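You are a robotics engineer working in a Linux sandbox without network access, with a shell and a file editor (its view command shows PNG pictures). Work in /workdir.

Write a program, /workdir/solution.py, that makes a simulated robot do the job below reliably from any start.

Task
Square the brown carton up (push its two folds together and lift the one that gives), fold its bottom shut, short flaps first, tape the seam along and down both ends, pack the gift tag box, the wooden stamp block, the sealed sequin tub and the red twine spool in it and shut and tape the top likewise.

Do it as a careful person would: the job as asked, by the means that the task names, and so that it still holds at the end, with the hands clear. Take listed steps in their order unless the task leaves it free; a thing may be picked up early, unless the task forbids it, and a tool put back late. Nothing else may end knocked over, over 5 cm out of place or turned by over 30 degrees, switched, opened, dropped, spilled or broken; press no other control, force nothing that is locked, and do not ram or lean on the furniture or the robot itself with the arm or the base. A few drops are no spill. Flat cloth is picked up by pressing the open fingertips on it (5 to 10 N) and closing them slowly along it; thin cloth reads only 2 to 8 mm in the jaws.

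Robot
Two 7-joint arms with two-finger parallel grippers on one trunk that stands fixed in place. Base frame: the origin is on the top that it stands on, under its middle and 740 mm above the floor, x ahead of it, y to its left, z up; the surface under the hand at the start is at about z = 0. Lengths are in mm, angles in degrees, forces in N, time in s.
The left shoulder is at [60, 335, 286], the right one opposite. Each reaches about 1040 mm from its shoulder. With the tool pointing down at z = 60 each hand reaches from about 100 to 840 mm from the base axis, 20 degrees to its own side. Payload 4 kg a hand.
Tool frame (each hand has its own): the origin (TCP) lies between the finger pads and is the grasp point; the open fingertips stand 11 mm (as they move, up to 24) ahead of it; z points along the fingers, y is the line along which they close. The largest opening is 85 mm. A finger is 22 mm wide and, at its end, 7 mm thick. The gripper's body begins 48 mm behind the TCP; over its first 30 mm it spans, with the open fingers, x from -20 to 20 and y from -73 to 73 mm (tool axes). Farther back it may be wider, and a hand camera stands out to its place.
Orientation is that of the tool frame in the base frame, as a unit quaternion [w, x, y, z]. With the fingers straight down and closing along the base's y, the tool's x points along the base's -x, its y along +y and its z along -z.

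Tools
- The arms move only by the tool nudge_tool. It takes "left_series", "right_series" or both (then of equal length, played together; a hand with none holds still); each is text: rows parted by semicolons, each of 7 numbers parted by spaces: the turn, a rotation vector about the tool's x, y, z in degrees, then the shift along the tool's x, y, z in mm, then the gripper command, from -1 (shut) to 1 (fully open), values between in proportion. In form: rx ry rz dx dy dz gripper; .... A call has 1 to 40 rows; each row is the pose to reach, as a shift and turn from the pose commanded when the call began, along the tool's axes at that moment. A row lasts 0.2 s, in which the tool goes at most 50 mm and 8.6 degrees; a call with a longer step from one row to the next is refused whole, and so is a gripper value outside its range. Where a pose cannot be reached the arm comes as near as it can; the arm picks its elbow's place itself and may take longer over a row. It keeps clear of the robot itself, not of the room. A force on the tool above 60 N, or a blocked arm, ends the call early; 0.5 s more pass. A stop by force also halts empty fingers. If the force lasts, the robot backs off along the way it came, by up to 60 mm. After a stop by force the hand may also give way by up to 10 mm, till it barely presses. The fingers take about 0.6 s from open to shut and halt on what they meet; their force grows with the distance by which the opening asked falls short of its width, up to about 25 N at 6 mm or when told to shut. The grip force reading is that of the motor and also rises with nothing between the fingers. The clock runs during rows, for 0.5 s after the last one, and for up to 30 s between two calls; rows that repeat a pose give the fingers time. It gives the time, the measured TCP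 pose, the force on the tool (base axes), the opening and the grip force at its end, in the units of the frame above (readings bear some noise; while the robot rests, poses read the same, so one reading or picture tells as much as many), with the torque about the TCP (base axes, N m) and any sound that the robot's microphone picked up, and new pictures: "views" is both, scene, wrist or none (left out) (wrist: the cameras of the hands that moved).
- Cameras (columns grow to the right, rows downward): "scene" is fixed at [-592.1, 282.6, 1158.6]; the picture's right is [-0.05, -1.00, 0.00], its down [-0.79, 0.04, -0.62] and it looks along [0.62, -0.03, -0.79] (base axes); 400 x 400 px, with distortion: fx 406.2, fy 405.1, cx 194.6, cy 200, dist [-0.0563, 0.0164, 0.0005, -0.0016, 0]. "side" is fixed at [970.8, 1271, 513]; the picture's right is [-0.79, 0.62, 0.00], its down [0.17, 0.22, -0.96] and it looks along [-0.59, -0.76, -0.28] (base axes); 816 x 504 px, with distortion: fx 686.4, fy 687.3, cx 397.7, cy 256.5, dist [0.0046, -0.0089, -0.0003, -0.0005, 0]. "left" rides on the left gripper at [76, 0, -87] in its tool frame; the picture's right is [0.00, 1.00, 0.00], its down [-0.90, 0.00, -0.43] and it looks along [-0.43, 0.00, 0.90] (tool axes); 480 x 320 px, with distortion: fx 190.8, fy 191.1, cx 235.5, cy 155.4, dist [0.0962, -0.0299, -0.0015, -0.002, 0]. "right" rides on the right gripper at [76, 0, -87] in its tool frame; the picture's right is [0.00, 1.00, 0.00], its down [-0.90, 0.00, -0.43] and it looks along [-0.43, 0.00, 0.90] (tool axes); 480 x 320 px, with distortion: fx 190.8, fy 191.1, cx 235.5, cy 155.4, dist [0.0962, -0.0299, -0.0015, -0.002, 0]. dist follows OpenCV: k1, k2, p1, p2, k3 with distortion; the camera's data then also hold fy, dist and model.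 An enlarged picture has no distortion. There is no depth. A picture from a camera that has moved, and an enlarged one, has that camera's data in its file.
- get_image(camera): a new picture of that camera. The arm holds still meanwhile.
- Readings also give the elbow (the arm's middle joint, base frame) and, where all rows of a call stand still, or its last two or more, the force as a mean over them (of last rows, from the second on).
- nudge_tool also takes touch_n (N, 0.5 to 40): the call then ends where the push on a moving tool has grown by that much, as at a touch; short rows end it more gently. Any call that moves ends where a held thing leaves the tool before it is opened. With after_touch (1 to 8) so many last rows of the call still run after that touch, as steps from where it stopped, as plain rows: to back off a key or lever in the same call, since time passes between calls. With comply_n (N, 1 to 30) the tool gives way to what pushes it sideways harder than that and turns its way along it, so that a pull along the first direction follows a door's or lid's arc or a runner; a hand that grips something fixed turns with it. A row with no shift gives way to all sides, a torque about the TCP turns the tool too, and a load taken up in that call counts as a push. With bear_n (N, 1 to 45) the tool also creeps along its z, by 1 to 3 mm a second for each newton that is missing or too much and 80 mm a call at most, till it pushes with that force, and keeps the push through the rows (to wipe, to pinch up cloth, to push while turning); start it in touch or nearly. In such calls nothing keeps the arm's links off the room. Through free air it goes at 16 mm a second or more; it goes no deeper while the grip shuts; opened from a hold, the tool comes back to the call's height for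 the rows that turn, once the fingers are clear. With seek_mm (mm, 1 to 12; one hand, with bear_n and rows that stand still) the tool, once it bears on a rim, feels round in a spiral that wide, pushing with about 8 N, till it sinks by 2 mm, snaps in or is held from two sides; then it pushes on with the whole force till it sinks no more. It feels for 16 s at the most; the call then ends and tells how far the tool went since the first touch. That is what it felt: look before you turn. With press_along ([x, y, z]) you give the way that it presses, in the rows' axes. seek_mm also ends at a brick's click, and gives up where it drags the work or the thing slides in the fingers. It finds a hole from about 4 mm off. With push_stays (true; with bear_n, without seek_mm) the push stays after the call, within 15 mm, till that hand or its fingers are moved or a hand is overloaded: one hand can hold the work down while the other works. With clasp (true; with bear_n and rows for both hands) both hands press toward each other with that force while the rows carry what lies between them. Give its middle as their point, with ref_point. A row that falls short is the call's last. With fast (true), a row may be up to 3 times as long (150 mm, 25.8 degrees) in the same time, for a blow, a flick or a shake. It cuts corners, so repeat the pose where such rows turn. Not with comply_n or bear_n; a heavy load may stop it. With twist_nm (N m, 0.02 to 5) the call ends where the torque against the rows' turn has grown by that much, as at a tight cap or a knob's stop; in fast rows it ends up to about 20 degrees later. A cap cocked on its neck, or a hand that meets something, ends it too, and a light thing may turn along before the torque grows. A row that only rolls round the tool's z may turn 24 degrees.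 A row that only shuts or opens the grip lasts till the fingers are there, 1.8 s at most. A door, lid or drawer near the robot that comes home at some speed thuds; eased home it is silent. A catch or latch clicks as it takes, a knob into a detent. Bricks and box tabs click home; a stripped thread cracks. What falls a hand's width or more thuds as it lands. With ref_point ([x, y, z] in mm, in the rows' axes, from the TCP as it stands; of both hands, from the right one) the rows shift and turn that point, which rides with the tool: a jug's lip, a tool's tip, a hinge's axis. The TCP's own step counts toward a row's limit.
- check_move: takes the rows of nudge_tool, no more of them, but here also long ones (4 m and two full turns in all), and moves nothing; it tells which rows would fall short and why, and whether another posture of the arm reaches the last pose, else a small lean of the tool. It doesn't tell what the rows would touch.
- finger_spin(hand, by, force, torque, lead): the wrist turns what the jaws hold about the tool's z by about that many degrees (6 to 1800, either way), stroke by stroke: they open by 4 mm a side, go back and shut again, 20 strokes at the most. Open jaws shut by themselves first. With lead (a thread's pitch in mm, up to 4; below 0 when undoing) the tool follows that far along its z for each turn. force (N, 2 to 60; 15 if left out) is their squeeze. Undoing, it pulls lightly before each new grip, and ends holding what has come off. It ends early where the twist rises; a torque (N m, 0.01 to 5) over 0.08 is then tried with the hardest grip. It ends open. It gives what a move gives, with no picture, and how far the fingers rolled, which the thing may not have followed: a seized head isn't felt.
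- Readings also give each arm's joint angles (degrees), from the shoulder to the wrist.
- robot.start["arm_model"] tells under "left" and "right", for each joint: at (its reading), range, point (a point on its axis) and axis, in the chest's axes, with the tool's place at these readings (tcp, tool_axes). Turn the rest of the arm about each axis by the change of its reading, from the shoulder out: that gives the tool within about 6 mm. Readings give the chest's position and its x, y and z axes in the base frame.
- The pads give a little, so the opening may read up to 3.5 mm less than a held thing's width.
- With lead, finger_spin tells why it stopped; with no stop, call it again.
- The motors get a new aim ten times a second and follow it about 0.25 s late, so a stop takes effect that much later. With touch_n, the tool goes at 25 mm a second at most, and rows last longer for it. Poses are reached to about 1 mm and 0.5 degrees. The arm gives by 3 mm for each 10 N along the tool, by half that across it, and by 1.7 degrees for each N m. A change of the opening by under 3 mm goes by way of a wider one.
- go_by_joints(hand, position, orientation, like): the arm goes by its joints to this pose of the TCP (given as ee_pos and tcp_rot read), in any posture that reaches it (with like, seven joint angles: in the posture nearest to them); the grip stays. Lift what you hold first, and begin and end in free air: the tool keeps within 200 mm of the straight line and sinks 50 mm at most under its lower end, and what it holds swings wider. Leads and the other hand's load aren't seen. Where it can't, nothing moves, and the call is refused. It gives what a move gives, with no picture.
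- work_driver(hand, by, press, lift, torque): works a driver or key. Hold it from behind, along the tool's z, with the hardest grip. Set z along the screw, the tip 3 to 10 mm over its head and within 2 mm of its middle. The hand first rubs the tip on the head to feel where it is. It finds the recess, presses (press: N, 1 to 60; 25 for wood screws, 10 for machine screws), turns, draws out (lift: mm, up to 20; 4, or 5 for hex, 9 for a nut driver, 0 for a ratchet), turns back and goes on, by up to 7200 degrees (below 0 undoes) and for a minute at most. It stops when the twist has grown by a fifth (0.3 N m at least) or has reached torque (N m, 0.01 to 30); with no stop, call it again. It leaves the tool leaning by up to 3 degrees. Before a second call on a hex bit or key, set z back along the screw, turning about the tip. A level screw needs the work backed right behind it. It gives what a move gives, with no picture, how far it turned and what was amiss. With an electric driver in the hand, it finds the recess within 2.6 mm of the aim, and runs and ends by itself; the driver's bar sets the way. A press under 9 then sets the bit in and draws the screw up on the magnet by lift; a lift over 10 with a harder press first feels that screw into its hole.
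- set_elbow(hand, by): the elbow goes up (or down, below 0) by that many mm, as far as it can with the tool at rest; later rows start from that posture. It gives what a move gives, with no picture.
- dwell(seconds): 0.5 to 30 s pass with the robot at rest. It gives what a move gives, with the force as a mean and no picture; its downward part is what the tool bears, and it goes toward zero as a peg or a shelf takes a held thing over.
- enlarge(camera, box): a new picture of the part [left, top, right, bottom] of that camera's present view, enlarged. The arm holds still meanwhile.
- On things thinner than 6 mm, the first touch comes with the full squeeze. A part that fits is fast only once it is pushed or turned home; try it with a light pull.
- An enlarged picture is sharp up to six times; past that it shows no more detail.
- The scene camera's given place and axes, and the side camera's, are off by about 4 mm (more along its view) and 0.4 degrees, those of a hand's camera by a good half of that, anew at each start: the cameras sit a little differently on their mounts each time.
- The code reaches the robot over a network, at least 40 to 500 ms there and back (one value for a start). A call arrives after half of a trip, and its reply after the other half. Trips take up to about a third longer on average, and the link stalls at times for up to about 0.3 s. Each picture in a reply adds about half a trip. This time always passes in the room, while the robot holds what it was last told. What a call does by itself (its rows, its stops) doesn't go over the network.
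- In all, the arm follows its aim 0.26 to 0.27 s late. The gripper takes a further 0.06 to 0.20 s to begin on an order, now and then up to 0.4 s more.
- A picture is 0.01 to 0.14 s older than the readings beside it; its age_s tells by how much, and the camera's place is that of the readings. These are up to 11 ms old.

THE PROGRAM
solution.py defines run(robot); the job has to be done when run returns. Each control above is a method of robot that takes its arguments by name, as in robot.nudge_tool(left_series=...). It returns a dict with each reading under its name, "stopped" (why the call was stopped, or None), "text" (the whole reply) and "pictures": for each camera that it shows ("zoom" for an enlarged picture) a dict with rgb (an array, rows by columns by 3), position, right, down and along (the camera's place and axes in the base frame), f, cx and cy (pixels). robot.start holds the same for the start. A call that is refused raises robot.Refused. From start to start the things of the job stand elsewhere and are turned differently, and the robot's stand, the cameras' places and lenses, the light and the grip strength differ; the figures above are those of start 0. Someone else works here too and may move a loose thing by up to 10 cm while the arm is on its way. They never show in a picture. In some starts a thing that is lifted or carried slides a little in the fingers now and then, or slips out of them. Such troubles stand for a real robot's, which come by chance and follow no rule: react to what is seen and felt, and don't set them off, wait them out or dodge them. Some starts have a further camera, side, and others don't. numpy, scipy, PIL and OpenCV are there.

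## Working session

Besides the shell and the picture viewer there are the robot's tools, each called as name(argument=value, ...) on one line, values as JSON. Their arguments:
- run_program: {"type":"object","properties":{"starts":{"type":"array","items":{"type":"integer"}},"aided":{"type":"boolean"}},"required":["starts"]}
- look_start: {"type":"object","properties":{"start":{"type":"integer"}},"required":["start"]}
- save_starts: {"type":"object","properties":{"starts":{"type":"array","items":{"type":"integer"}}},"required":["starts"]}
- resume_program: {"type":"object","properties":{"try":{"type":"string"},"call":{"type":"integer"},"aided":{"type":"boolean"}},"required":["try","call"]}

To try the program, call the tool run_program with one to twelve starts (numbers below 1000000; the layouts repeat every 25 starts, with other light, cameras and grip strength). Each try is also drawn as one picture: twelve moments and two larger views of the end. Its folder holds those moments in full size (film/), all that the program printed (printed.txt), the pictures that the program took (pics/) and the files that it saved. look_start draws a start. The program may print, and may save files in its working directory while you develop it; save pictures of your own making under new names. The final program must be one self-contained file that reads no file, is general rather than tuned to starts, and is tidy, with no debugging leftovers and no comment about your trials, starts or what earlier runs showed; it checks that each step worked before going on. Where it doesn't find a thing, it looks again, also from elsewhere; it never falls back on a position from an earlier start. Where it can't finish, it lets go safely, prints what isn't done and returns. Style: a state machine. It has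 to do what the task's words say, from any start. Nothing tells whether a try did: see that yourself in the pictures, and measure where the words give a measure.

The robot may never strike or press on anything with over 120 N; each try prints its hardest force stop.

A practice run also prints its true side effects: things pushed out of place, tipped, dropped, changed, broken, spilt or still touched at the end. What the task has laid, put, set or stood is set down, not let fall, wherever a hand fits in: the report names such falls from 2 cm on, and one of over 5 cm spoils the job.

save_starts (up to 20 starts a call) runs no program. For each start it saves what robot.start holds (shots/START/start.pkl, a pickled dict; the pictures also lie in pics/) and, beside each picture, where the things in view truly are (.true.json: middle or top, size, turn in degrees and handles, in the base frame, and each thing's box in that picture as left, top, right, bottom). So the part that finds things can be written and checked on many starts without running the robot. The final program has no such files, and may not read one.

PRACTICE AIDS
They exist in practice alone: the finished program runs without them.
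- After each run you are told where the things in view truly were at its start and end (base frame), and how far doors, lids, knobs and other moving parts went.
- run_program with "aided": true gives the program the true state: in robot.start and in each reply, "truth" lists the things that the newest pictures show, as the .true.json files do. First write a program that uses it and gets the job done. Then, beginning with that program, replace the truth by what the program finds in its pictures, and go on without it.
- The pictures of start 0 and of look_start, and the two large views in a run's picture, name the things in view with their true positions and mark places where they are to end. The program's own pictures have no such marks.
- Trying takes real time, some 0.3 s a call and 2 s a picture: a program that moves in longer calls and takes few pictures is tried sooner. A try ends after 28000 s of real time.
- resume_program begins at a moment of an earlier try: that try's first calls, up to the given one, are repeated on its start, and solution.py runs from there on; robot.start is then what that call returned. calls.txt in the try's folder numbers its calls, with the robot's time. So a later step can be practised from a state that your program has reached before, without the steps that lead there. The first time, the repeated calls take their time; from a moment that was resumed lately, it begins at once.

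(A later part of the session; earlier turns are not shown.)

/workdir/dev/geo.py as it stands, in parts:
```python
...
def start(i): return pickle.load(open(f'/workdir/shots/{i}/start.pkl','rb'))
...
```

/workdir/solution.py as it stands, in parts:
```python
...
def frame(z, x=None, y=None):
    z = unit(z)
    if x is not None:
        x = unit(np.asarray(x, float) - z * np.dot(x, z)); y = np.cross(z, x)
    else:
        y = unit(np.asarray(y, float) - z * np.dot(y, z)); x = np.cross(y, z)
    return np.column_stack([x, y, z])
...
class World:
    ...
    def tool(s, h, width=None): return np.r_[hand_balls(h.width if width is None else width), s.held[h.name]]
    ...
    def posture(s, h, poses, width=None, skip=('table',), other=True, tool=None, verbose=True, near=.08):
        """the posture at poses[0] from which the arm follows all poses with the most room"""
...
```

View /workdir/dev/m.png

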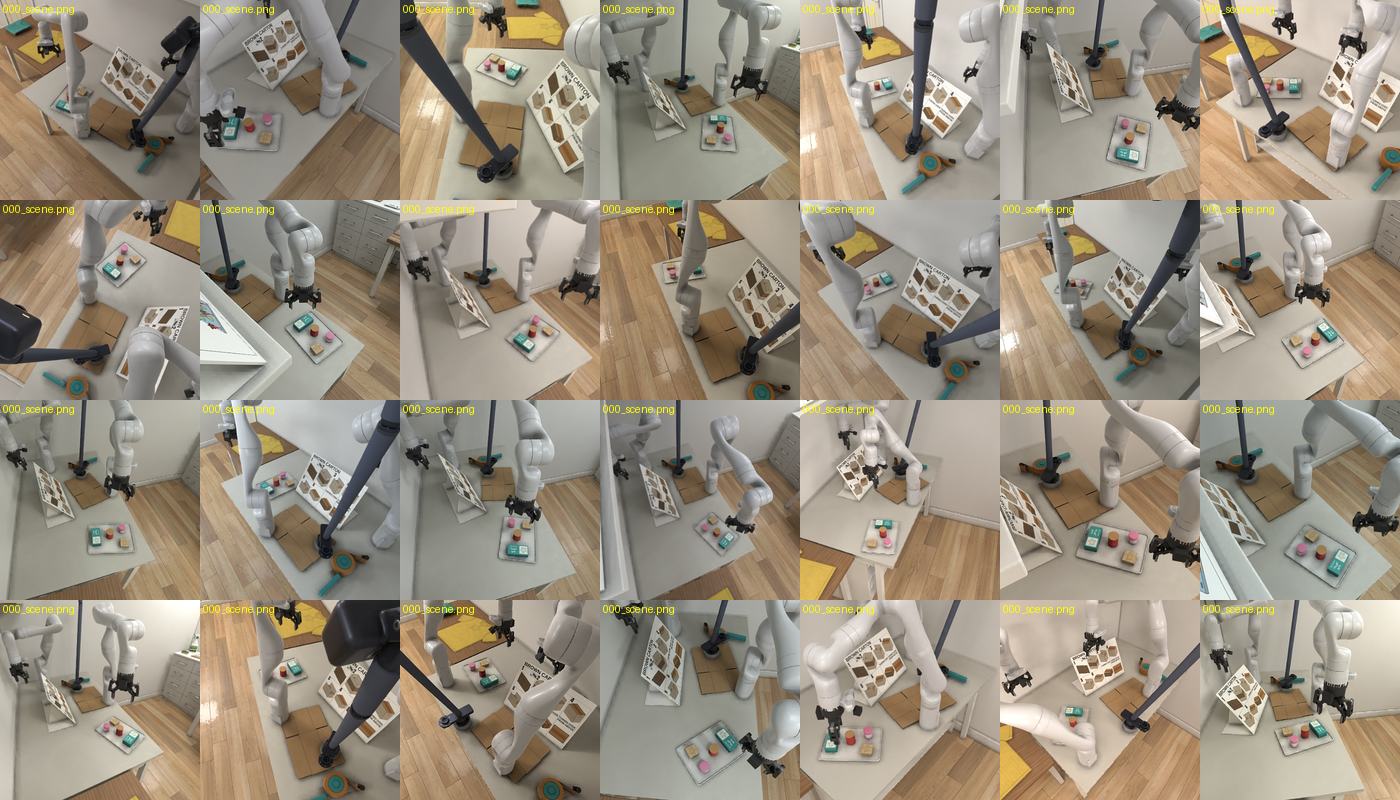

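```bash
mkdir -p /workdir/src; cd /workdir/src
cat > a_geom.py <<'EOF'
"""Squares a flat carton up, shuts and tapes its bottom, packs four things in it and shuts and tapes its top.

The job is a state machine (class Job). Each state looks first, acts, checks what came of it and names the
next state. Lengths are in mm, angles in degrees, forces in N; places are in the robot's base frame.
"""
import itertools
import math
import re

import cv2
import numpy as np
from scipy.spatial.transform import Rotation


class Trouble(Exception):
    """A step did not go as it should."""


class Dropped(Trouble):
    """The thing that a hand carried has left it."""


# ---------------------------------------------------------------------------------------------- geometry

UP = np.array([0.0, 0.0, 1.0])
norm = np.linalg.norm


def vec(*values):
    return np.array(values, float)


def unit(v):
    return np.asarray(v, float) / norm(v)


def sin(degrees):
    return math.sin(math.radians(degrees))


def cos(degrees):
    return math.cos(math.radians(degrees))


def wrap(degrees, period=360):
    return (degrees + period / 2) % period - period / 2


def heading(degrees):
    return vec(cos(degrees), sin(degrees), 0)


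def bearing(v):
    return math.degrees(math.atan2(v[1], v[0]))


def rot(axis, degrees):
    return Rotation.from_rotvec(unit(axis) * degrees, degrees=True).as_matrix()


def turn_between(a, b):
    """The rotation vector, in a's axes, that takes orientation a to b."""
    return Rotation.from_matrix(a.T @ b).as_rotvec(degrees=True)


def axes(z, x):
    """The orientation with this z axis whose x axis is nearest to x."""
    z = unit(z)
    x = unit(x - z * (x @ z))
    return np.column_stack([x, np.cross(z, x), z])


def leaning(toward, angle, camera=None):
    """Fingers down, the hand leaning toward a level direction, its camera on that side or on the one given."""
    return axes(-UP * cos(angle) - toward * sin(angle), toward if camera is None else camera)


def step_count(a, b, mm, deg):
    return max(1, math.ceil(max(norm(b[0] - a[0]) / mm, norm(turn_between(a[1], b[1])) / deg)))


def steps(a, b, count):
    """So many even steps from pose a, which is left out, to pose b."""
    turn = turn_between(a[1], b[1])
    return [(a[0] + (b[0] - a[0]) * t, a[1] @ Rotation.from_rotvec(turn * t, degrees=True).as_matrix())
            for t in np.arange(1, count + 1) / count]


def sweep(first, last, step=6):
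    return np.linspace(first, last, int(abs(last - first) / step) + 2)


def shifted(pose, by):
    return (pose[0] + by, *pose[1:])


class Spot:
    """A place on the bench with a heading; x points along the heading and y to its left."""

    def __init__(self, centre, yaw):
        self.centre = vec(centre[0], centre[1], 0)
        self.yaw = float(yaw)
        self.x, self.y = heading(yaw), heading(yaw + 90)
        self.axes = np.column_stack([self.x, self.y, UP])

    def at(self, x=0.0, y=0.0, z=0.0):
        return self.centre + self.x * x + self.y * y + UP * z

    def place(self, points):
        return self.centre + np.asarray(points, float) @ self.axes.T

    def local(self, points):
        return (points - self.centre) @ self.axes

    def moved(self, x=0.0, y=0.0, turn=0.0):
        return Spot(self.at(x, y), self.yaw + turn)

    def near(self, other, mm, deg=360):
        return norm(self.centre - other.centre) <= mm and abs(wrap(self.yaw - other.yaw)) <= deg

    def block(self, xs, ys, zs, name):
        middle = self.at(np.mean(xs), np.mean(ys), np.mean(zs))
        return Block(middle, vec(np.ptp(xs), np.ptp(ys), np.ptp(zs)) / 2, self.axes, name)


class Block:
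    def __init__(self, centre, half, orientation, name):
        self.centre, self.half, self.orientation, self.name = centre, half, orientation, name

    def distance(self, points):
        beyond = np.abs((points - self.centre) @ self.orientation) - self.half
        return norm(np.maximum(beyond, 0), axis=-1) + np.minimum(beyond.max(-1), 0)


class Rod:
    def __init__(self, a, b, radius, name):
        self.a, self.span, self.radius, self.name = vec(*a), vec(*b) - a, radius, name

    def distance(self, points):
        offset = points - self.a
        along = np.clip(offset @ self.span / (self.span @ self.span), 0, 1)
        return norm(offset - along[..., None] * self.span, axis=-1) - self.radius


class Balls:
    def __init__(self, centres, radii, name):
        self.centres, self.radii, self.name = centres, radii, name

    def distance(self, points):
        square = (points ** 2).sum(-1)[..., None] - 2 * points @ self.centres.T + (self.centres ** 2).sum(-1)
        return (np.sqrt(np.maximum(square, 0)) - self.radii).min(-1)


def outline(xs, ys, z=0.0, step=12):
    """Points along the sides of a level rectangle."""
    corners = vec([xs[0], ys[0], z], [xs[1], ys[0], z], [xs[1], ys[1], z], [xs[0], ys[1], z])
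    return np.concatenate([np.linspace(a, b, int(norm(b - a) / step) + 1, endpoint=False)
                           for a, b in zip(corners, np.roll(corners, -1, 0))])


EOF
cat > b_arm.py <<'EOF'
# ---------------------------------------------------------------------------------------------- the robot's shape

# Balls that wrap an arm: from joint, to joint, share of the way, axis of the offset, offset, radius.
ARM_BALLS = [(1, 3, 0, 1, 32, 52), (1, 3, 0, 1, -32, 52), (1, 3, .2, 1, 22, 46), (1, 3, .2, 1, -22, 46),
             (1, 3, .38, 1, 0, 50), (1, 3, .52, 1, 0, 46), (1, 3, .66, 1, 0, 50), (1, 3, .82, 3, 20, 44),
             (1, 3, .82, 3, -20, 44), (1, 3, 1, 3, 30, 50), (1, 3, 1, 3, -30, 50), (3, 5, .25, 3, 18, 42),
             (3, 5, .25, 3, -18, 42), (3, 5, .45, 3, 0, 42), (3, 5, .62, 3, 0, 40), (3, 5, .8, 5, 0, 50),
             (3, 5, 1, 5, 27, 42), (3, 5, 1, 5, -27, 42), (5, 6, .35, 5, 0, 52), (5, 6, .7, 5, 0, 40)]
ARM_MIX = np.array([np.eye(7)[a] * (1 - t) + np.eye(7)[b] * t for a, b, t, _, _, _ in ARM_BALLS])
ARM_SIDE = np.array([np.eye(7)[axis] * offset for _, _, _, axis, offset, _ in ARM_BALLS])
ARM_RADII = vec(*[ball[5] for ball in ARM_BALLS])
# Balls that wrap a hand without its fingers: x, y, z in the tool frame, radius.
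HAND_BALLS = vec([0, 0, -140, 42], [0, 0, -100, 40], [0, 0, -70, 24], [76, 0, -92, 24], [45, 0, -110, 18],
                 [-42, 0, -100, 22], [58, 30, -160, 22], [58, -30, -160, 22])
HAND_CAMERA = vec(76, 0, -87)
OPEN, SHUT = 85.0, 0.0
TRUNK = [Rod([-12, 0, 110], [-159, 0, 729], 24, 'mast'), Rod([-159, 0, 760], [-120, 0, 870], 75, 'head'),
         Block(vec(-15, 0, 105), vec(92, 28, 20), np.eye(3), 'bracket'), Rod([0, 0, 0], [0, 0, 50], 48, 'foot')]


def tip_reach(opening):
    """How far the fingertips stand ahead of the TCP."""
    return 24 - 13 * (opening / OPEN) ** 2


def hand_balls(opening):
    half, tip = opening / 2, tip_reach(opening)
    finger = [(half + 4, tip - 9, 9), (half + 6, tip - 28, 12), (half * .7 + 20, tip - 55, 20), (half * .4 + 28, -80, 22)]
    return np.r_[HAND_BALLS, [[0, side * y, z, radius] for side in (1, -1) for y, z, radius in finger]]


def fingertips_at(point, orientation, opening=SHUT, normal=None):
    """The pose with the middle of the fingertips at point, or with their edge on the plane through it."""
    position = point - orientation[:, 2] * tip_reach(opening)
    if normal is not None:
        across = np.abs(normal @ orientation)
        position = position + normal * (across[0] * 11 + across[1] * (opening / 2 + 7))
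    return position, orientation, opening


class Chain:
    """The kinematics of one arm. Its methods take a batch of postures."""

    def __init__(self, start, name):
        model, chest = start['arm_model'][name], vec(*start['chest position'])
        self.zero, self.limits = vec(*model['at']), vec(*model['range'])
        self.points, self.tcp = vec(*model['point']) + chest, vec(*model['tcp']) + chest
        self.axes = np.array([unit(axis) for axis in model['axis']])
        self.tool = Rotation.from_matrix(vec(*model['tool_axes']).T).as_matrix()
        self.cross = np.array([np.cross(np.eye(3), axis) for axis in self.axes])
        self.base = self.points[0] * [1, 1, 0]
        self.pedestal = Rod(self.base, self.base + UP * 230, 52, 'pedestal')

    def forward(self, q):
        """The tool's position and orientation, and the joints' points and axes."""
        angle = np.radians(np.atleast_2d(q) - self.zero)[..., None, None]
        turns = np.eye(3) + np.sin(angle) * self.cross + (1 - np.cos(angle)) * (self.cross @ self.cross)
        count = len(turns)
        turn, shift = np.broadcast_to(np.eye(3), (count, 3, 3)), np.zeros((count, 3))
        points, joint_axes = np.empty((count, 7, 3)), np.empty((count, 7, 3))
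        for i in range(7):
            points[:, i], joint_axes[:, i] = turn @ self.points[i] + shift, turn @ self.axes[i]
            turn = turn @ turns[:, i]
            shift = points[:, i] - turn @ self.points[i]
        return turn @ self.tcp + shift, turn @ self.tool, points, joint_axes

    def follow(self, pose, q, rounds):
        """The postures that reach the pose with the least change, as rows do, and whether each got there."""
        q = np.atleast_2d(q).copy()
        for _ in range(rounds):
            position, orientation, points, joint_axes = self.forward(q)
            turn = Rotation.from_matrix(pose[1] @ orientation.transpose(0, 2, 1)).as_rotvec()
            error = np.c_[(pose[0] - position) / 300, turn]
            there = np.abs(error).max(1) < 3e-3
            if there.all():
                break
            rates = np.concatenate([np.cross(joint_axes, position[:, None] - points) / 300, joint_axes], 2)
            weights = np.linalg.solve(rates.transpose(0, 2, 1) @ rates + 1e-3 * np.eye(6), error[..., None])
            change = np.degrees(rates @ weights)[..., 0]
            q += change * 30 / np.maximum(np.abs(change).max(1, keepdims=True), 30)
        return q, there

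    def slack(self, q):
        return np.minimum(q - self.limits[:, 0], self.limits[:, 1] - q).min(-1)

    def postures(self, pose):
        """A spread of postures that reach the pose."""
        def mirrored(q, i):
            other = q.copy()
            other[:, i:i + 3] = q[:, i:i + 3] * [1, -1, 1] + [180, 0, 180]
            return other

        seeds = np.random.default_rng(0).uniform(*self.limits.T, (48, 7)) * .8
        q, there = self.follow(pose, seeds, 22)
        q = q[there]
        q = np.where(q[:, 3:4] < 0, mirrored(q, 2), q)
        q = np.r_[q, mirrored(q, 0)]
        q = wrap(np.r_[q, mirrored(q, 4)])
        q = q[self.slack(q) > 2]
        return self.follow(pose, q, 4)[0] if len(q) else q

    def balls(self, q, tool):
        position, orientation, points, joint_axes = self.forward(q)
        hand = tool[:, :3] @ orientation.transpose(0, 2, 1) + position[:, None]
        return np.concatenate([ARM_MIX @ points + ARM_SIDE @ joint_axes, hand], 1), np.r_[ARM_RADII, tool[:, 3]]

    def gaps(self, q, tool, obstacles):
        """For each obstacle, and last for the arm itself, the gap to each ball in each posture."""
        centres, radii = self.balls(q, tool)
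        gaps = [obstacle.distance(centres) - radii + 1e3 * (np.arange(len(radii)) < 2) for obstacle in obstacles]
        own = np.full(centres.shape[:2], 1e3)
        own[:, 15:] = self.pedestal.distance(centres[:, 15:]) - radii[15:]
        to_upper_arm = (norm(centres[:, 18:, None] - centres[:, None, :7], axis=-1) - radii[:7]).min(-1)
        own[:, 18:] = np.minimum(own[:, 18:], to_upper_arm - radii[18:])
        return np.array(gaps + [own])

    def clearance(self, q, tool, obstacles):
        return self.gaps(q, tool, obstacles).min((0, 2))


def joint_path(first, last, free, limits, rng):
    """Postures joined by free straight moves that lead from first to last, or None."""
    def free_share(a, b):
        count = int(np.abs(b - a).max() / 3) + 1
        shares = np.arange(1, count + 1) / count
        good = free(a + (b - a) * shares[:, None])
        return 1.0 if good.all() else max(0.0, shares[good.argmin()] - 2 / count)

    def grow(tree, toward, most):
        nearest = int(norm(np.array([node for node, _ in tree]) - toward, axis=1).argmin())
        node = tree[nearest][0]
        toward = node + (toward - node) * min(1, most / max(norm(toward - node), 1e-9))
        share = free_share(node, toward)
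        if share > 0:
            tree.append((node + (toward - node) * share, nearest))
        return share

    def back_to_root(tree):
        index, nodes = len(tree) - 1, []
        while index >= 0:
            node, index = tree[index]
            nodes.append(node)
        return nodes

    def shortened(path):
        for _ in range(60):
            i, j = sorted(rng.choice(len(path) - 1, 2, replace=False))
            a, b = (path[k] + (path[k + 1] - path[k]) * rng.uniform() for k in (i, j))
            if rng.uniform() < .5:
                if free_share(a, b) == 1:
                    path = path[:i + 1] + [a, b] + path[j + 1:]
            else:
                middle = path[j] / 2 + (path[j - 1] + path[j + 1]) / 4
                if free_share(path[j - 1], middle) == 1 and free_share(middle, path[j + 1]) == 1:
                    path[j] = middle
        kept = [0]
        while kept[-1] < len(path) - 1:
            i = kept[-1]
            kept.append(next(j for j in range(len(path) - 1, i, -1) if j == i + 1 or free_share(path[i], path[j]) == 1))
        return [path[i] for i in kept]

    if free_share(first, last) == 1:
        return [first, last]
    trees = [(first, -1)], [(last, -1)]
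    for attempt in range(400):
        near_line = np.clip(first + (last - first) * rng.uniform() + rng.normal(0, 30, 7), *limits.T)
        sample = rng.uniform(*limits.T) if attempt % 8 < 2 else near_line
        one, other = trees[attempt % 2], trees[1 - attempt % 2]
        if grow(one, sample, 60) > 0 and grow(other, one[-1][0], 1e3) == 1:
            return shortened(back_to_root(trees[0])[::-1] + back_to_root(trees[1])[1:])
    return None


EOF
cat > c_rig.py <<'EOF'
# ---------------------------------------------------------------------------------------------- moving the arms

class Hand:
    """One arm and its gripper: what was last read, what was last asked for and what it carries."""

    def __init__(self, name, start):
        self.name, self.chain = name, Chain(start, name)
        self.load, self.weight = None, 0.0
        self.read(start)
        self.pose, self.opening = self.measured, min(self.width, OPEN)

    def read(self, reply):
        w, x, y, z = reply[self.name + '_tcp_rot']
        self.measured = vec(*reply[self.name + '_ee_pos']), Rotation.from_quat([x, y, z, w]).as_matrix()
        self.force = vec(*reply[self.name + '_contact_force']) + UP * self.weight
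        self.width = reply[self.name + '_width']
        self.q = vec(*reply[self.name + '_joint angles'])

    def shape(self, opening=None):
        balls = hand_balls(self.width if opening is None else opening)
        return balls if self.load is None else np.r_[balls, self.load]

    def usual(self, q):
        """Which postures lie on the one side of the wrist or shoulder that this arm works on."""
        return q[:, 5] > -5 if self.name == 'left' else (q[:, 1] < 0) & (q[:, 2] < 0)


class Rig:
    """Both arms, moved by absolute poses. A pose is (position, orientation) or (position, orientation, opening)."""

    def __init__(self, robot):
        self.robot = robot
        self.left, self.right = Hand('left', robot.start), Hand('right', robot.start)
        self.scenery = {}
        self.heard = []
        self.rng = np.random.default_rng(0)

    def call(self, control, **arguments):
        try:
            reply = getattr(self.robot, control)(**arguments)
        except self.robot.Refused as refusal:
            raise Trouble(f'{control} was refused: {refusal}') from None
        if 'left_ee_pos' in reply:
            self.left.read(reply)
            self.right.read(reply)
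        for sounds in re.findall(r'heard: (.*)', reply['text']):
            self.heard += re.findall(r'[a-z]+', sounds)
        return reply

    def wait(self, seconds):
        self.call('dwell', seconds=seconds)

    def picture(self, camera, box=None):
        if box is None:
            return self.call('get_image', camera=camera)['pictures'][camera]
        return self.call('enlarge', camera=camera, box=[int(side) for side in box])['pictures']['zoom']

    def move(self, paths, mm=45, deg=8, **options):
        """Takes each hand through its poses, in step and along straight lines. Tells whether a touch ended it."""
        while True:
            rows = self.rows(paths, mm, deg)
            total = len(next(iter(rows.values())))
            done, touched = self.play({hand: series[:40] for hand, series in rows.items()}, options)
            if touched or done == total:
                return touched
            paths = {hand: series[done:] for hand, series in rows.items()}

    def go(self, hand, *poses, **options):
        return self.move({hand: poses}, **options)

    def grip(self, hand, opening):
        self.go(hand, (*hand.pose, opening), (*hand.pose, opening))

    @staticmethod
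    def rows(paths, mm, deg):
        rows = {hand: [(*hand.pose, hand.opening)] for hand in paths}
        for poses in zip(*paths.values()):
            count = max(step_count(rows[hand][-1], pose, mm + 1e-6, deg + 1e-6) for hand, pose in zip(paths, poses))
            for series, pose in zip(rows.values(), poses):
                opening = pose[2] if len(pose) > 2 else series[-1][2]
                series += [(*step, opening) for step in steps(series[-1], pose, count)]
        return {hand: series[1:] for hand, series in rows.items()}

    def play(self, rows, options):
        """One call of the arms. Gives the number of rows that are done and whether a touch ended it."""
        def text(hand, row):
            position, orientation = hand.pose
            numbers = *turn_between(orientation, row[1]), *(row[0] - position) @ orientation, row[2] / OPEN * 2 - 1
            return ' '.join(f'{number:.3f}' for number in numbers)

        series = {hand.name + '_series': ';'.join(text(hand, row) for row in rows[hand]) for hand in rows}
        reply = self.call('nudge_tool', **series, **options)
        stop, done = reply['stopped'] or '', len(next(iter(rows.values())))
        stop_row = re.search(r'stopped in row (\d+)', stop)
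        if stop_row:
            done = min(done, int(stop_row[1]))
        short = any(float(mm) > 6 or float(deg) > 4
                    for mm, deg in re.findall(r'short by ([\d.]+) mm and ([\d.]+) deg', reply['text']))
        for hand in rows:
            *pose, hand.opening = rows[hand][done - 1]
            adrift = stop or short or 'bear_n' in options or norm(hand.force) < 2
            hand.pose = hand.measured if adrift else tuple(pose)
        if 'held thing left' in stop:
            if any(hand.load is not None and hand.name + ' hand' in stop for hand in rows):
                raise Dropped('it slipped out of the fingers')
        elif stop and 'as much as was asked' not in stop:
            raise Trouble(stop.split(';')[0])
        if short:
            raise Trouble('a pose is out of reach')
        return done, 'as much as was asked' in stop

    def obstacles(self, hand, ignoring=()):
        other = self.right if hand is self.left else self.left
        centres, radii = other.chain.balls(other.q, other.shape())
        solids = [*TRUNK, other.chain.pedestal, Balls(centres[0], radii, 'other arm'), *sum(self.scenery.values(), [])]
        return [solid for solid in solids if solid.name not in ignoring]

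    def rate(self, hand, poses, ignoring=(), shape=None):
        """Postures at the first pose, best first, each with the room that it keeps while it follows the rest."""
        chain, obstacles = hand.chain, self.obstacles(hand, ('bench', *ignoring))
        if shape is None:
            shape = hand.shape(max((pose[2] for pose in poses if len(pose) > 2), default=None))
        track = [poses[0]] + [step for a, b in zip(poses, poses[1:]) for step in steps(a, b, step_count(a, b, 45, 15))]
        spread = chain.postures(poses[0])
        nearest, there = chain.follow(poses[0], hand.q, 20)
        first = q = np.r_[spread[hand.usual(spread)], nearest[there]]
        room = np.full(len(q), 50.0)
        for pose in track:
            if not len(q):
                break
            q, there = chain.follow(pose, q, 5)
            room = np.minimum.reduce([room, chain.clearance(q, shape, obstacles), chain.slack(q) * 4])
            alive = there & (room > -30)
            q, first, room = q[alive], first[alive], room[alive]
        order = np.argsort(.08 * norm(first - hand.q, axis=1) - room)
        return [(first[i], room[i]) for i in order]

    def best(self, hand, choices, enough=20, **options):
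        """The first list of poses that leaves enough room, else the one that leaves most; with its number."""
        found = -math.inf, None, None
        for number, poses in enumerate(choices):
            room = max((room for _, room in self.rate(hand, poses, **options)), default=-math.inf)
            if room > found[0]:
                found = room, poses, number
            if room >= enough:
                break
        if found[1] is None:
            raise Trouble(f'the {hand.name} hand cannot get there')
        return found[1:]

    def travel(self, hand, poses, **options):
        """Takes the hand round all obstacles to the first pose, in a posture that suits the poses after it."""
        chain, obstacles, tried = hand.chain, self.obstacles(hand), []
        opening = poses[0][2] if len(poses[0]) > 2 else hand.opening
        shape = np.r_[hand.shape(), hand_balls(opening)[len(HAND_BALLS):]]
        for goal, room in self.rate(hand, poses, **options):
            if room < -12 or any(np.abs(goal - other).max() < 40 for other in tried) or len(tried) > 5:
                continue
            tried.append(goal)
            margin = min(22, chain.clearance(np.array([hand.q, goal]), shape, obstacles).min() - 1)

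            def free(q):
                return (chain.clearance(q, shape, obstacles) > margin) & (chain.forward(q)[0][:, 2] < 680)

            path = joint_path(hand.q, goal, free, chain.limits * .97, self.rng)
            if path:
                return self.trace(hand, path, (*poses[0][:2], opening),
                                  lambda q: chain.clearance(q, shape, obstacles)[0] > margin - 6)
        raise Trouble(f'no free way for the {hand.name} arm')

    def trace(self, hand, path, goal, safe):
        """Follows a path of postures by rows, and sets the elbow right wherever the rows would let it stray."""
        chain = hand.chain
        postures = np.concatenate([np.linspace(a, b, int(np.abs(b - a).max()) + 2)[1:] for a, b in zip(path, path[1:])])
        poses = [(*pose, goal[2]) for pose in zip(*chain.forward(postures)[:2])][:-1] + [goal]
        marks, last = [], hand.pose
        for i, pose in enumerate(poses):
            if i + 1 == len(poses) or step_count(last, poses[i + 1], 46, 8) > 1 or i - ([0] + marks)[-1] > 12:
                marks.append(i)
                last = pose
        while marks:
            q, count = hand.q, 0
            for i in marks:
                q, there = chain.follow(poses[i], q, 6)
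                stray = np.abs(q - postures[i]).max()
                if count and (not there[0] or stray > 30 or stray > 5 and (chain.slack(q)[0] < 4 or not safe(q))):
                    break
                count += 1
            self.go(hand, *[poses[i] for i in marks[:count]], mm=49, deg=8.5)
            i, marks = marks[count - 1], marks[count:]
            if np.abs(hand.q - postures[i]).max() > 6:
                x, y, z, w = Rotation.from_matrix(poses[i][1]).as_quat().tolist()
                self.call('go_by_joints', hand=hand.name, position=poses[i][0].tolist(), orientation=[w, x, y, z],
                          like=postures[i].tolist())
                hand.pose = hand.measured


EOF
cd /workdir; grep -h -E "stopped in row|short by" runs/*/printed.txt | tail -12 | cut -c1-420; cut -c1-200 runs/033_start13/printed.txt | head -20; for r in 039 041; do echo "=== $r"; awk '/^def run/{f=1} f' runs/${r}_start13/solution.py | cut -c1-240; done; grep -h -i "gun" runs/03[6-9]_start13/printed.txt | head -3
```

```text
#63 t111 r [137.7 201.4 114.3] err 19.8/0.2 F [-0.1  1.2 -0.6] w 0.1 q [ -66  -37 -149  113   38   11   98]  right hand out of reach, approached as far as the arm can: row 3 (row 3: the arm would meet the robot's body; short by 20.0 mm and 0.0 degrees)
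#128 t226 l [207.2 359.5 294.2] err 2.4/0.7 F [0.  0.7 0.5] w 0.1 q [-20  -5  19 120 -13  88  -7]  right hand out of reach, approached as far as the arm can: row 3 (row 3: joint 3, 7 at its end (1 is at the shoulder); short by 11.0 mm and 1.0 degrees)
#128 t226 r [344.1 214.  295.9] err 10.3/1.0 F [ 0.  -0.9  0.3] w 0.0 q [-119  -25 -175   82  -10   47  176]  right hand out of reach, approached as far as the arm can: row 3 (row 3: joint 3, 7 at its end (1 is at the shoulder); short by 11.0 mm and 1.0 degrees)
#129 t227 l [207.8 360.5 249.4] err 1.4/0.5 F [0.1 0.  0.1] w 0.1 q [-21  -1  20 126 -13  79  -3]  right hand out of reach, approached as far as the arm can: row 2 (row 2: joint 3, 7 at its end (1 is at the shoulder); short by 24.0 mm and 1.0 degrees)
#129 t227 r [347.5 215.1 273.9] err 24.9/1.3 F [0.  0.3 0.7] w 0.0 q [-119  -26 -175   84  -10   44  176]  right hand out of reach, approached as far as the arm can: row 2 (row 2: joint 3, 7 at its end (1 is at the shoulder); short by 24.0 mm and 1.0 degrees)
#130 t229 l [211.5 357.2 251.9] err 26.8/0.4 F [-0.4  0.4  0.3] w 0.1 q [-20  -1  19 126 -14  79  -4]  right hand out of reach, approached as far as the arm can: row 1 (row 1: joint 3, 7 at its end (1 is at the shoulder); short by 11.0 mm and 1.0 degrees)
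#130 t229 r [347.6 215.9 263.7] err 26.6/1.7 F [ 1.  -0.2 -0.1] w 0.0 q [-118  -27 -174   86  -10   42  176]  right hand out of reach, approached as far as the arm can: row 1 (row 1: joint 3, 7 at its end (1 is at the shoulder); short by 11.0 mm and 1.0 degrees)
#162 t291 l [148.2 150.1 318.2] err 10.8/3.9 F [-2.  -1.4 -4.7] w 22.7 q [  -2  -61  -20  134  -30   68 -142] stopped in row 1 (left hand): touch heard: rip
#120 t191 l [210.9 363.  251. ] err 45.0/7.8 F [-2.1  1.   2.3] w 0.1 q [-18   0  14 124  -9  79 -10] stopped in row 3 (left hand): the arm was blocked 
#120 t191 r [334.4 235.  256.3] err 16.0/2.0 F [ 2.5 -2.2  1.1] w 0.0 q [-104  -34 -146   78  -39   57  128] stopped in row 3 (left hand): the arm was blocked 
#122 t194 l [217.  364.  241.2] err 54.3/8.7 F [-1.5  1.4  0.9] w 0.1 q [-17   1  13 124  -9  77 -11] stopped in row 3 (left hand): the arm was blocked 
#122 t194 r [338.8 233.7 254.9] err 34.9/2.7 F [ 2.2 -1.4 -0.9] w 0.0 q [-104  -34 -146   79  -40   56  127] stopped in row 3 (left hand): the arm was blocked 
    brown carton [279, 291, 112] yaw -133 tilt 24, left wall=83.3, right wall=83.3
#76 t127 l [363.5 385.8 214.3] err 3.0/0.4 F [ 4.3  4.9 -0.4] w 0.1 q [-13  29  16  97 -18  88 -32]  
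#76 t127 r [177.4 188.  213.2] err 2.9/0.1 F [-4.8 -5.8 -0.3] w 0.0 q [ -71  -24 -150  109   22   23  104]  
    brown carton [266, 305, 113] yaw -133 tilt 38, left wall=83.3, right wall=83.3
#78 t130 l [362.8 385.  214.4] err 2.0/0.1 F [ 5.   4.3 -0.3] w 0.1 q [-10  30  20  97 -19  89 -50]  
#78 t130 r [178.2 187.8 213.8] err 2.4/0.5 F [-5.1 -4.7 -0.4] w 0.0 q [ -68  -25 -145  109   15   22   91]  
    brown carton [254, 315, 119] yaw -133 tilt 51, left wall=83.3, right wall=83.3
#80 t132 l [362.1 384.4 214.3] err 1.1/0.3 F [ 2.7  2.4 -0.7] w 0.1 q [ -6  30  26  97 -21  90 -68]  
#80 t132 r [178.9 188.5 214. ] err 1.4/0.1 F [-2.2 -3.7 -0.6] w 0.0 q [ -64  -26 -140  109    8   22   77]  
    brown carton [244, 323, 127] yaw -133 tilt 64, left wall=83.3, right wall=83.3
#82 t134 l [362.4 384.3 214.5] err 0.8/0.4 F [ 2.3  2.7 -0.8] w 0.1 q [ -7  30  26  97 -21  90 -68]  
#82 t134 r [179.  188.  214.4] err 1.1/0.1 F [-3.  -2.9  0.2] w 0.0 q [ -64  -26 -139  109    8   22   77]  
[2.1 1.7 0. ] [-2.5 -2.2 -0.3]
    brown carton [244, 323, 128] yaw -133 tilt 64, left wall=83.3, right wall=83.3
#85 t138 l [362.  384.8 214.4] err 0.4/0.5 F [ 1.7  2.3 -0.9] w 0.1 q [ -7  31  26  97 -21  90 -68]  
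#85 t138 r [178.1 188.  214.6] err 1.1/0.3 F [-1.2 -2.5 -0.7] w 0.0 q [ -63  -26 -139  109    8   22   77]  
[ 1.4  1.9 -0.5] [-0.8 -1.7 -0.3]
    brown carton [243, 324, 128] yaw -133 tilt 64, left wall=83.3, right wall=83.3
#88 t143 l [362.2 385.1 214.2] err 0.8/0.5 F [ 1.   1.5 -0.4] w 0.1 q [ -7  31  26  97 -21  90 -68]  
#88 t143 r [178.1 187.8 215.4] err 1.6/0.4 F [-0.6 -1.2 -0.4] w 0.0 q [ -63  -26 -139  109    8   22   77]  
=== 039
def run(robot):
    b,w=resumed(robot,167); L,R_=b.L,b.R; L.g=-1; R_.g=30/42.5-1
    C=V(295,287,0); s=heading(45); ey=heading(-45)
    g=gun_grip(45,50,1); w.held['left']=held_gun(g)
    T=lambda a,z,l: tool_at(gun_at(C+s*a+UP*z,s,l),g); H=180
    b.go(R_,R_.p-UP*8,mm=3)
    p,R=R_.p,R_.R; b.jump(R_,R_.mp,R_.mR,like=V(-99,-44,-141,76,129,-48,52)); b.go(R_,p,R)
    snap(b,'a0',C+UP*200,400,'side')
    b.play({L:b.path(L,T(-124,H,-12),T(-121,H+7,-10),T(-113,H+10,-8),T(-90,H+9,-4),mm=4,deg=2)})
    snap(b,'a1',C+UP*200,300,'side')
    b.go(R_,R_.p+UP*30,g=-1); Rr=pitched(ey,35); P=C+ey*52+s*20+UP*H
    b.go(R_,*tip_pose(P+UP*25,Rr,UP)); b.go(R_,*tip_pose(P-UP*6,Rr,UP),mm=5)
    snap(b,'a2',C+UP*200,400,'side')
    for k,(a,l) in enumerate([(-30,0),(40,0),(108,10)]):
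        b.go(L,*T(a,H+9,l),mm=8); snap(b,'a%d'%(k+3),C+UP*200,400,'side')
=== 041
def run(robot):
    b,w=resumed(robot,176); L,R_=b.L,b.R; L.g=-1; R_.g=-1
    C=V(295,287,0); s=heading(45); ey=heading(-45)
    g=gun_grip(45,50,1); w.held['left']=held_gun(g)
    T=lambda a,z,l: tool_at(gun_at(C+s*a+UP*z,s,l),g); H=180
    def where():
        R=L.mR@g[1].T; P=L.mp-R@g[0]+R@ROLLER-C; print('     roller a %.1f side %.1f z %.1f T'%(P@s,P@ey,P[2]),L.T*10)
    where(); b.go(R_,R_.p-UP*9,mm=3)
    b.jump(L,L.mp,L.mR,like=V(22,-49,-3,128,-14,62,-156)); where()
    for k,(a,z,l) in enumerate([(-85,9,0),(-50,9,0),(0,9,0),(60,8,0),(105,6,35)]):
        b.go(L,*T(a,H+z,l),mm=8,deg=4); where()
    snap(b,'a0',C+UP*180,300,'side')
    b.play({L:b.path(L,T(113,H+6,42),T(119,H+3,48),T(121,H-5,50),mm=4,deg=3)}); where()
    snap(b,'a1',C+UP*180,300,'side')
    b.go(L,*T(121,H-25,50),mm=5); where()
    b.go(L,*T(121,H-45,50),mm=5); where(); snap(b,'a2',C+UP*160+s*110,200,'side')
    for k,l in enumerate((40,30,20)):
        b.go(L,*T(124,H-45,l),mm=5,deg=3); where(); snap(b,'a%d'%(k+3),C+UP*160+s*110,200,'side')
```

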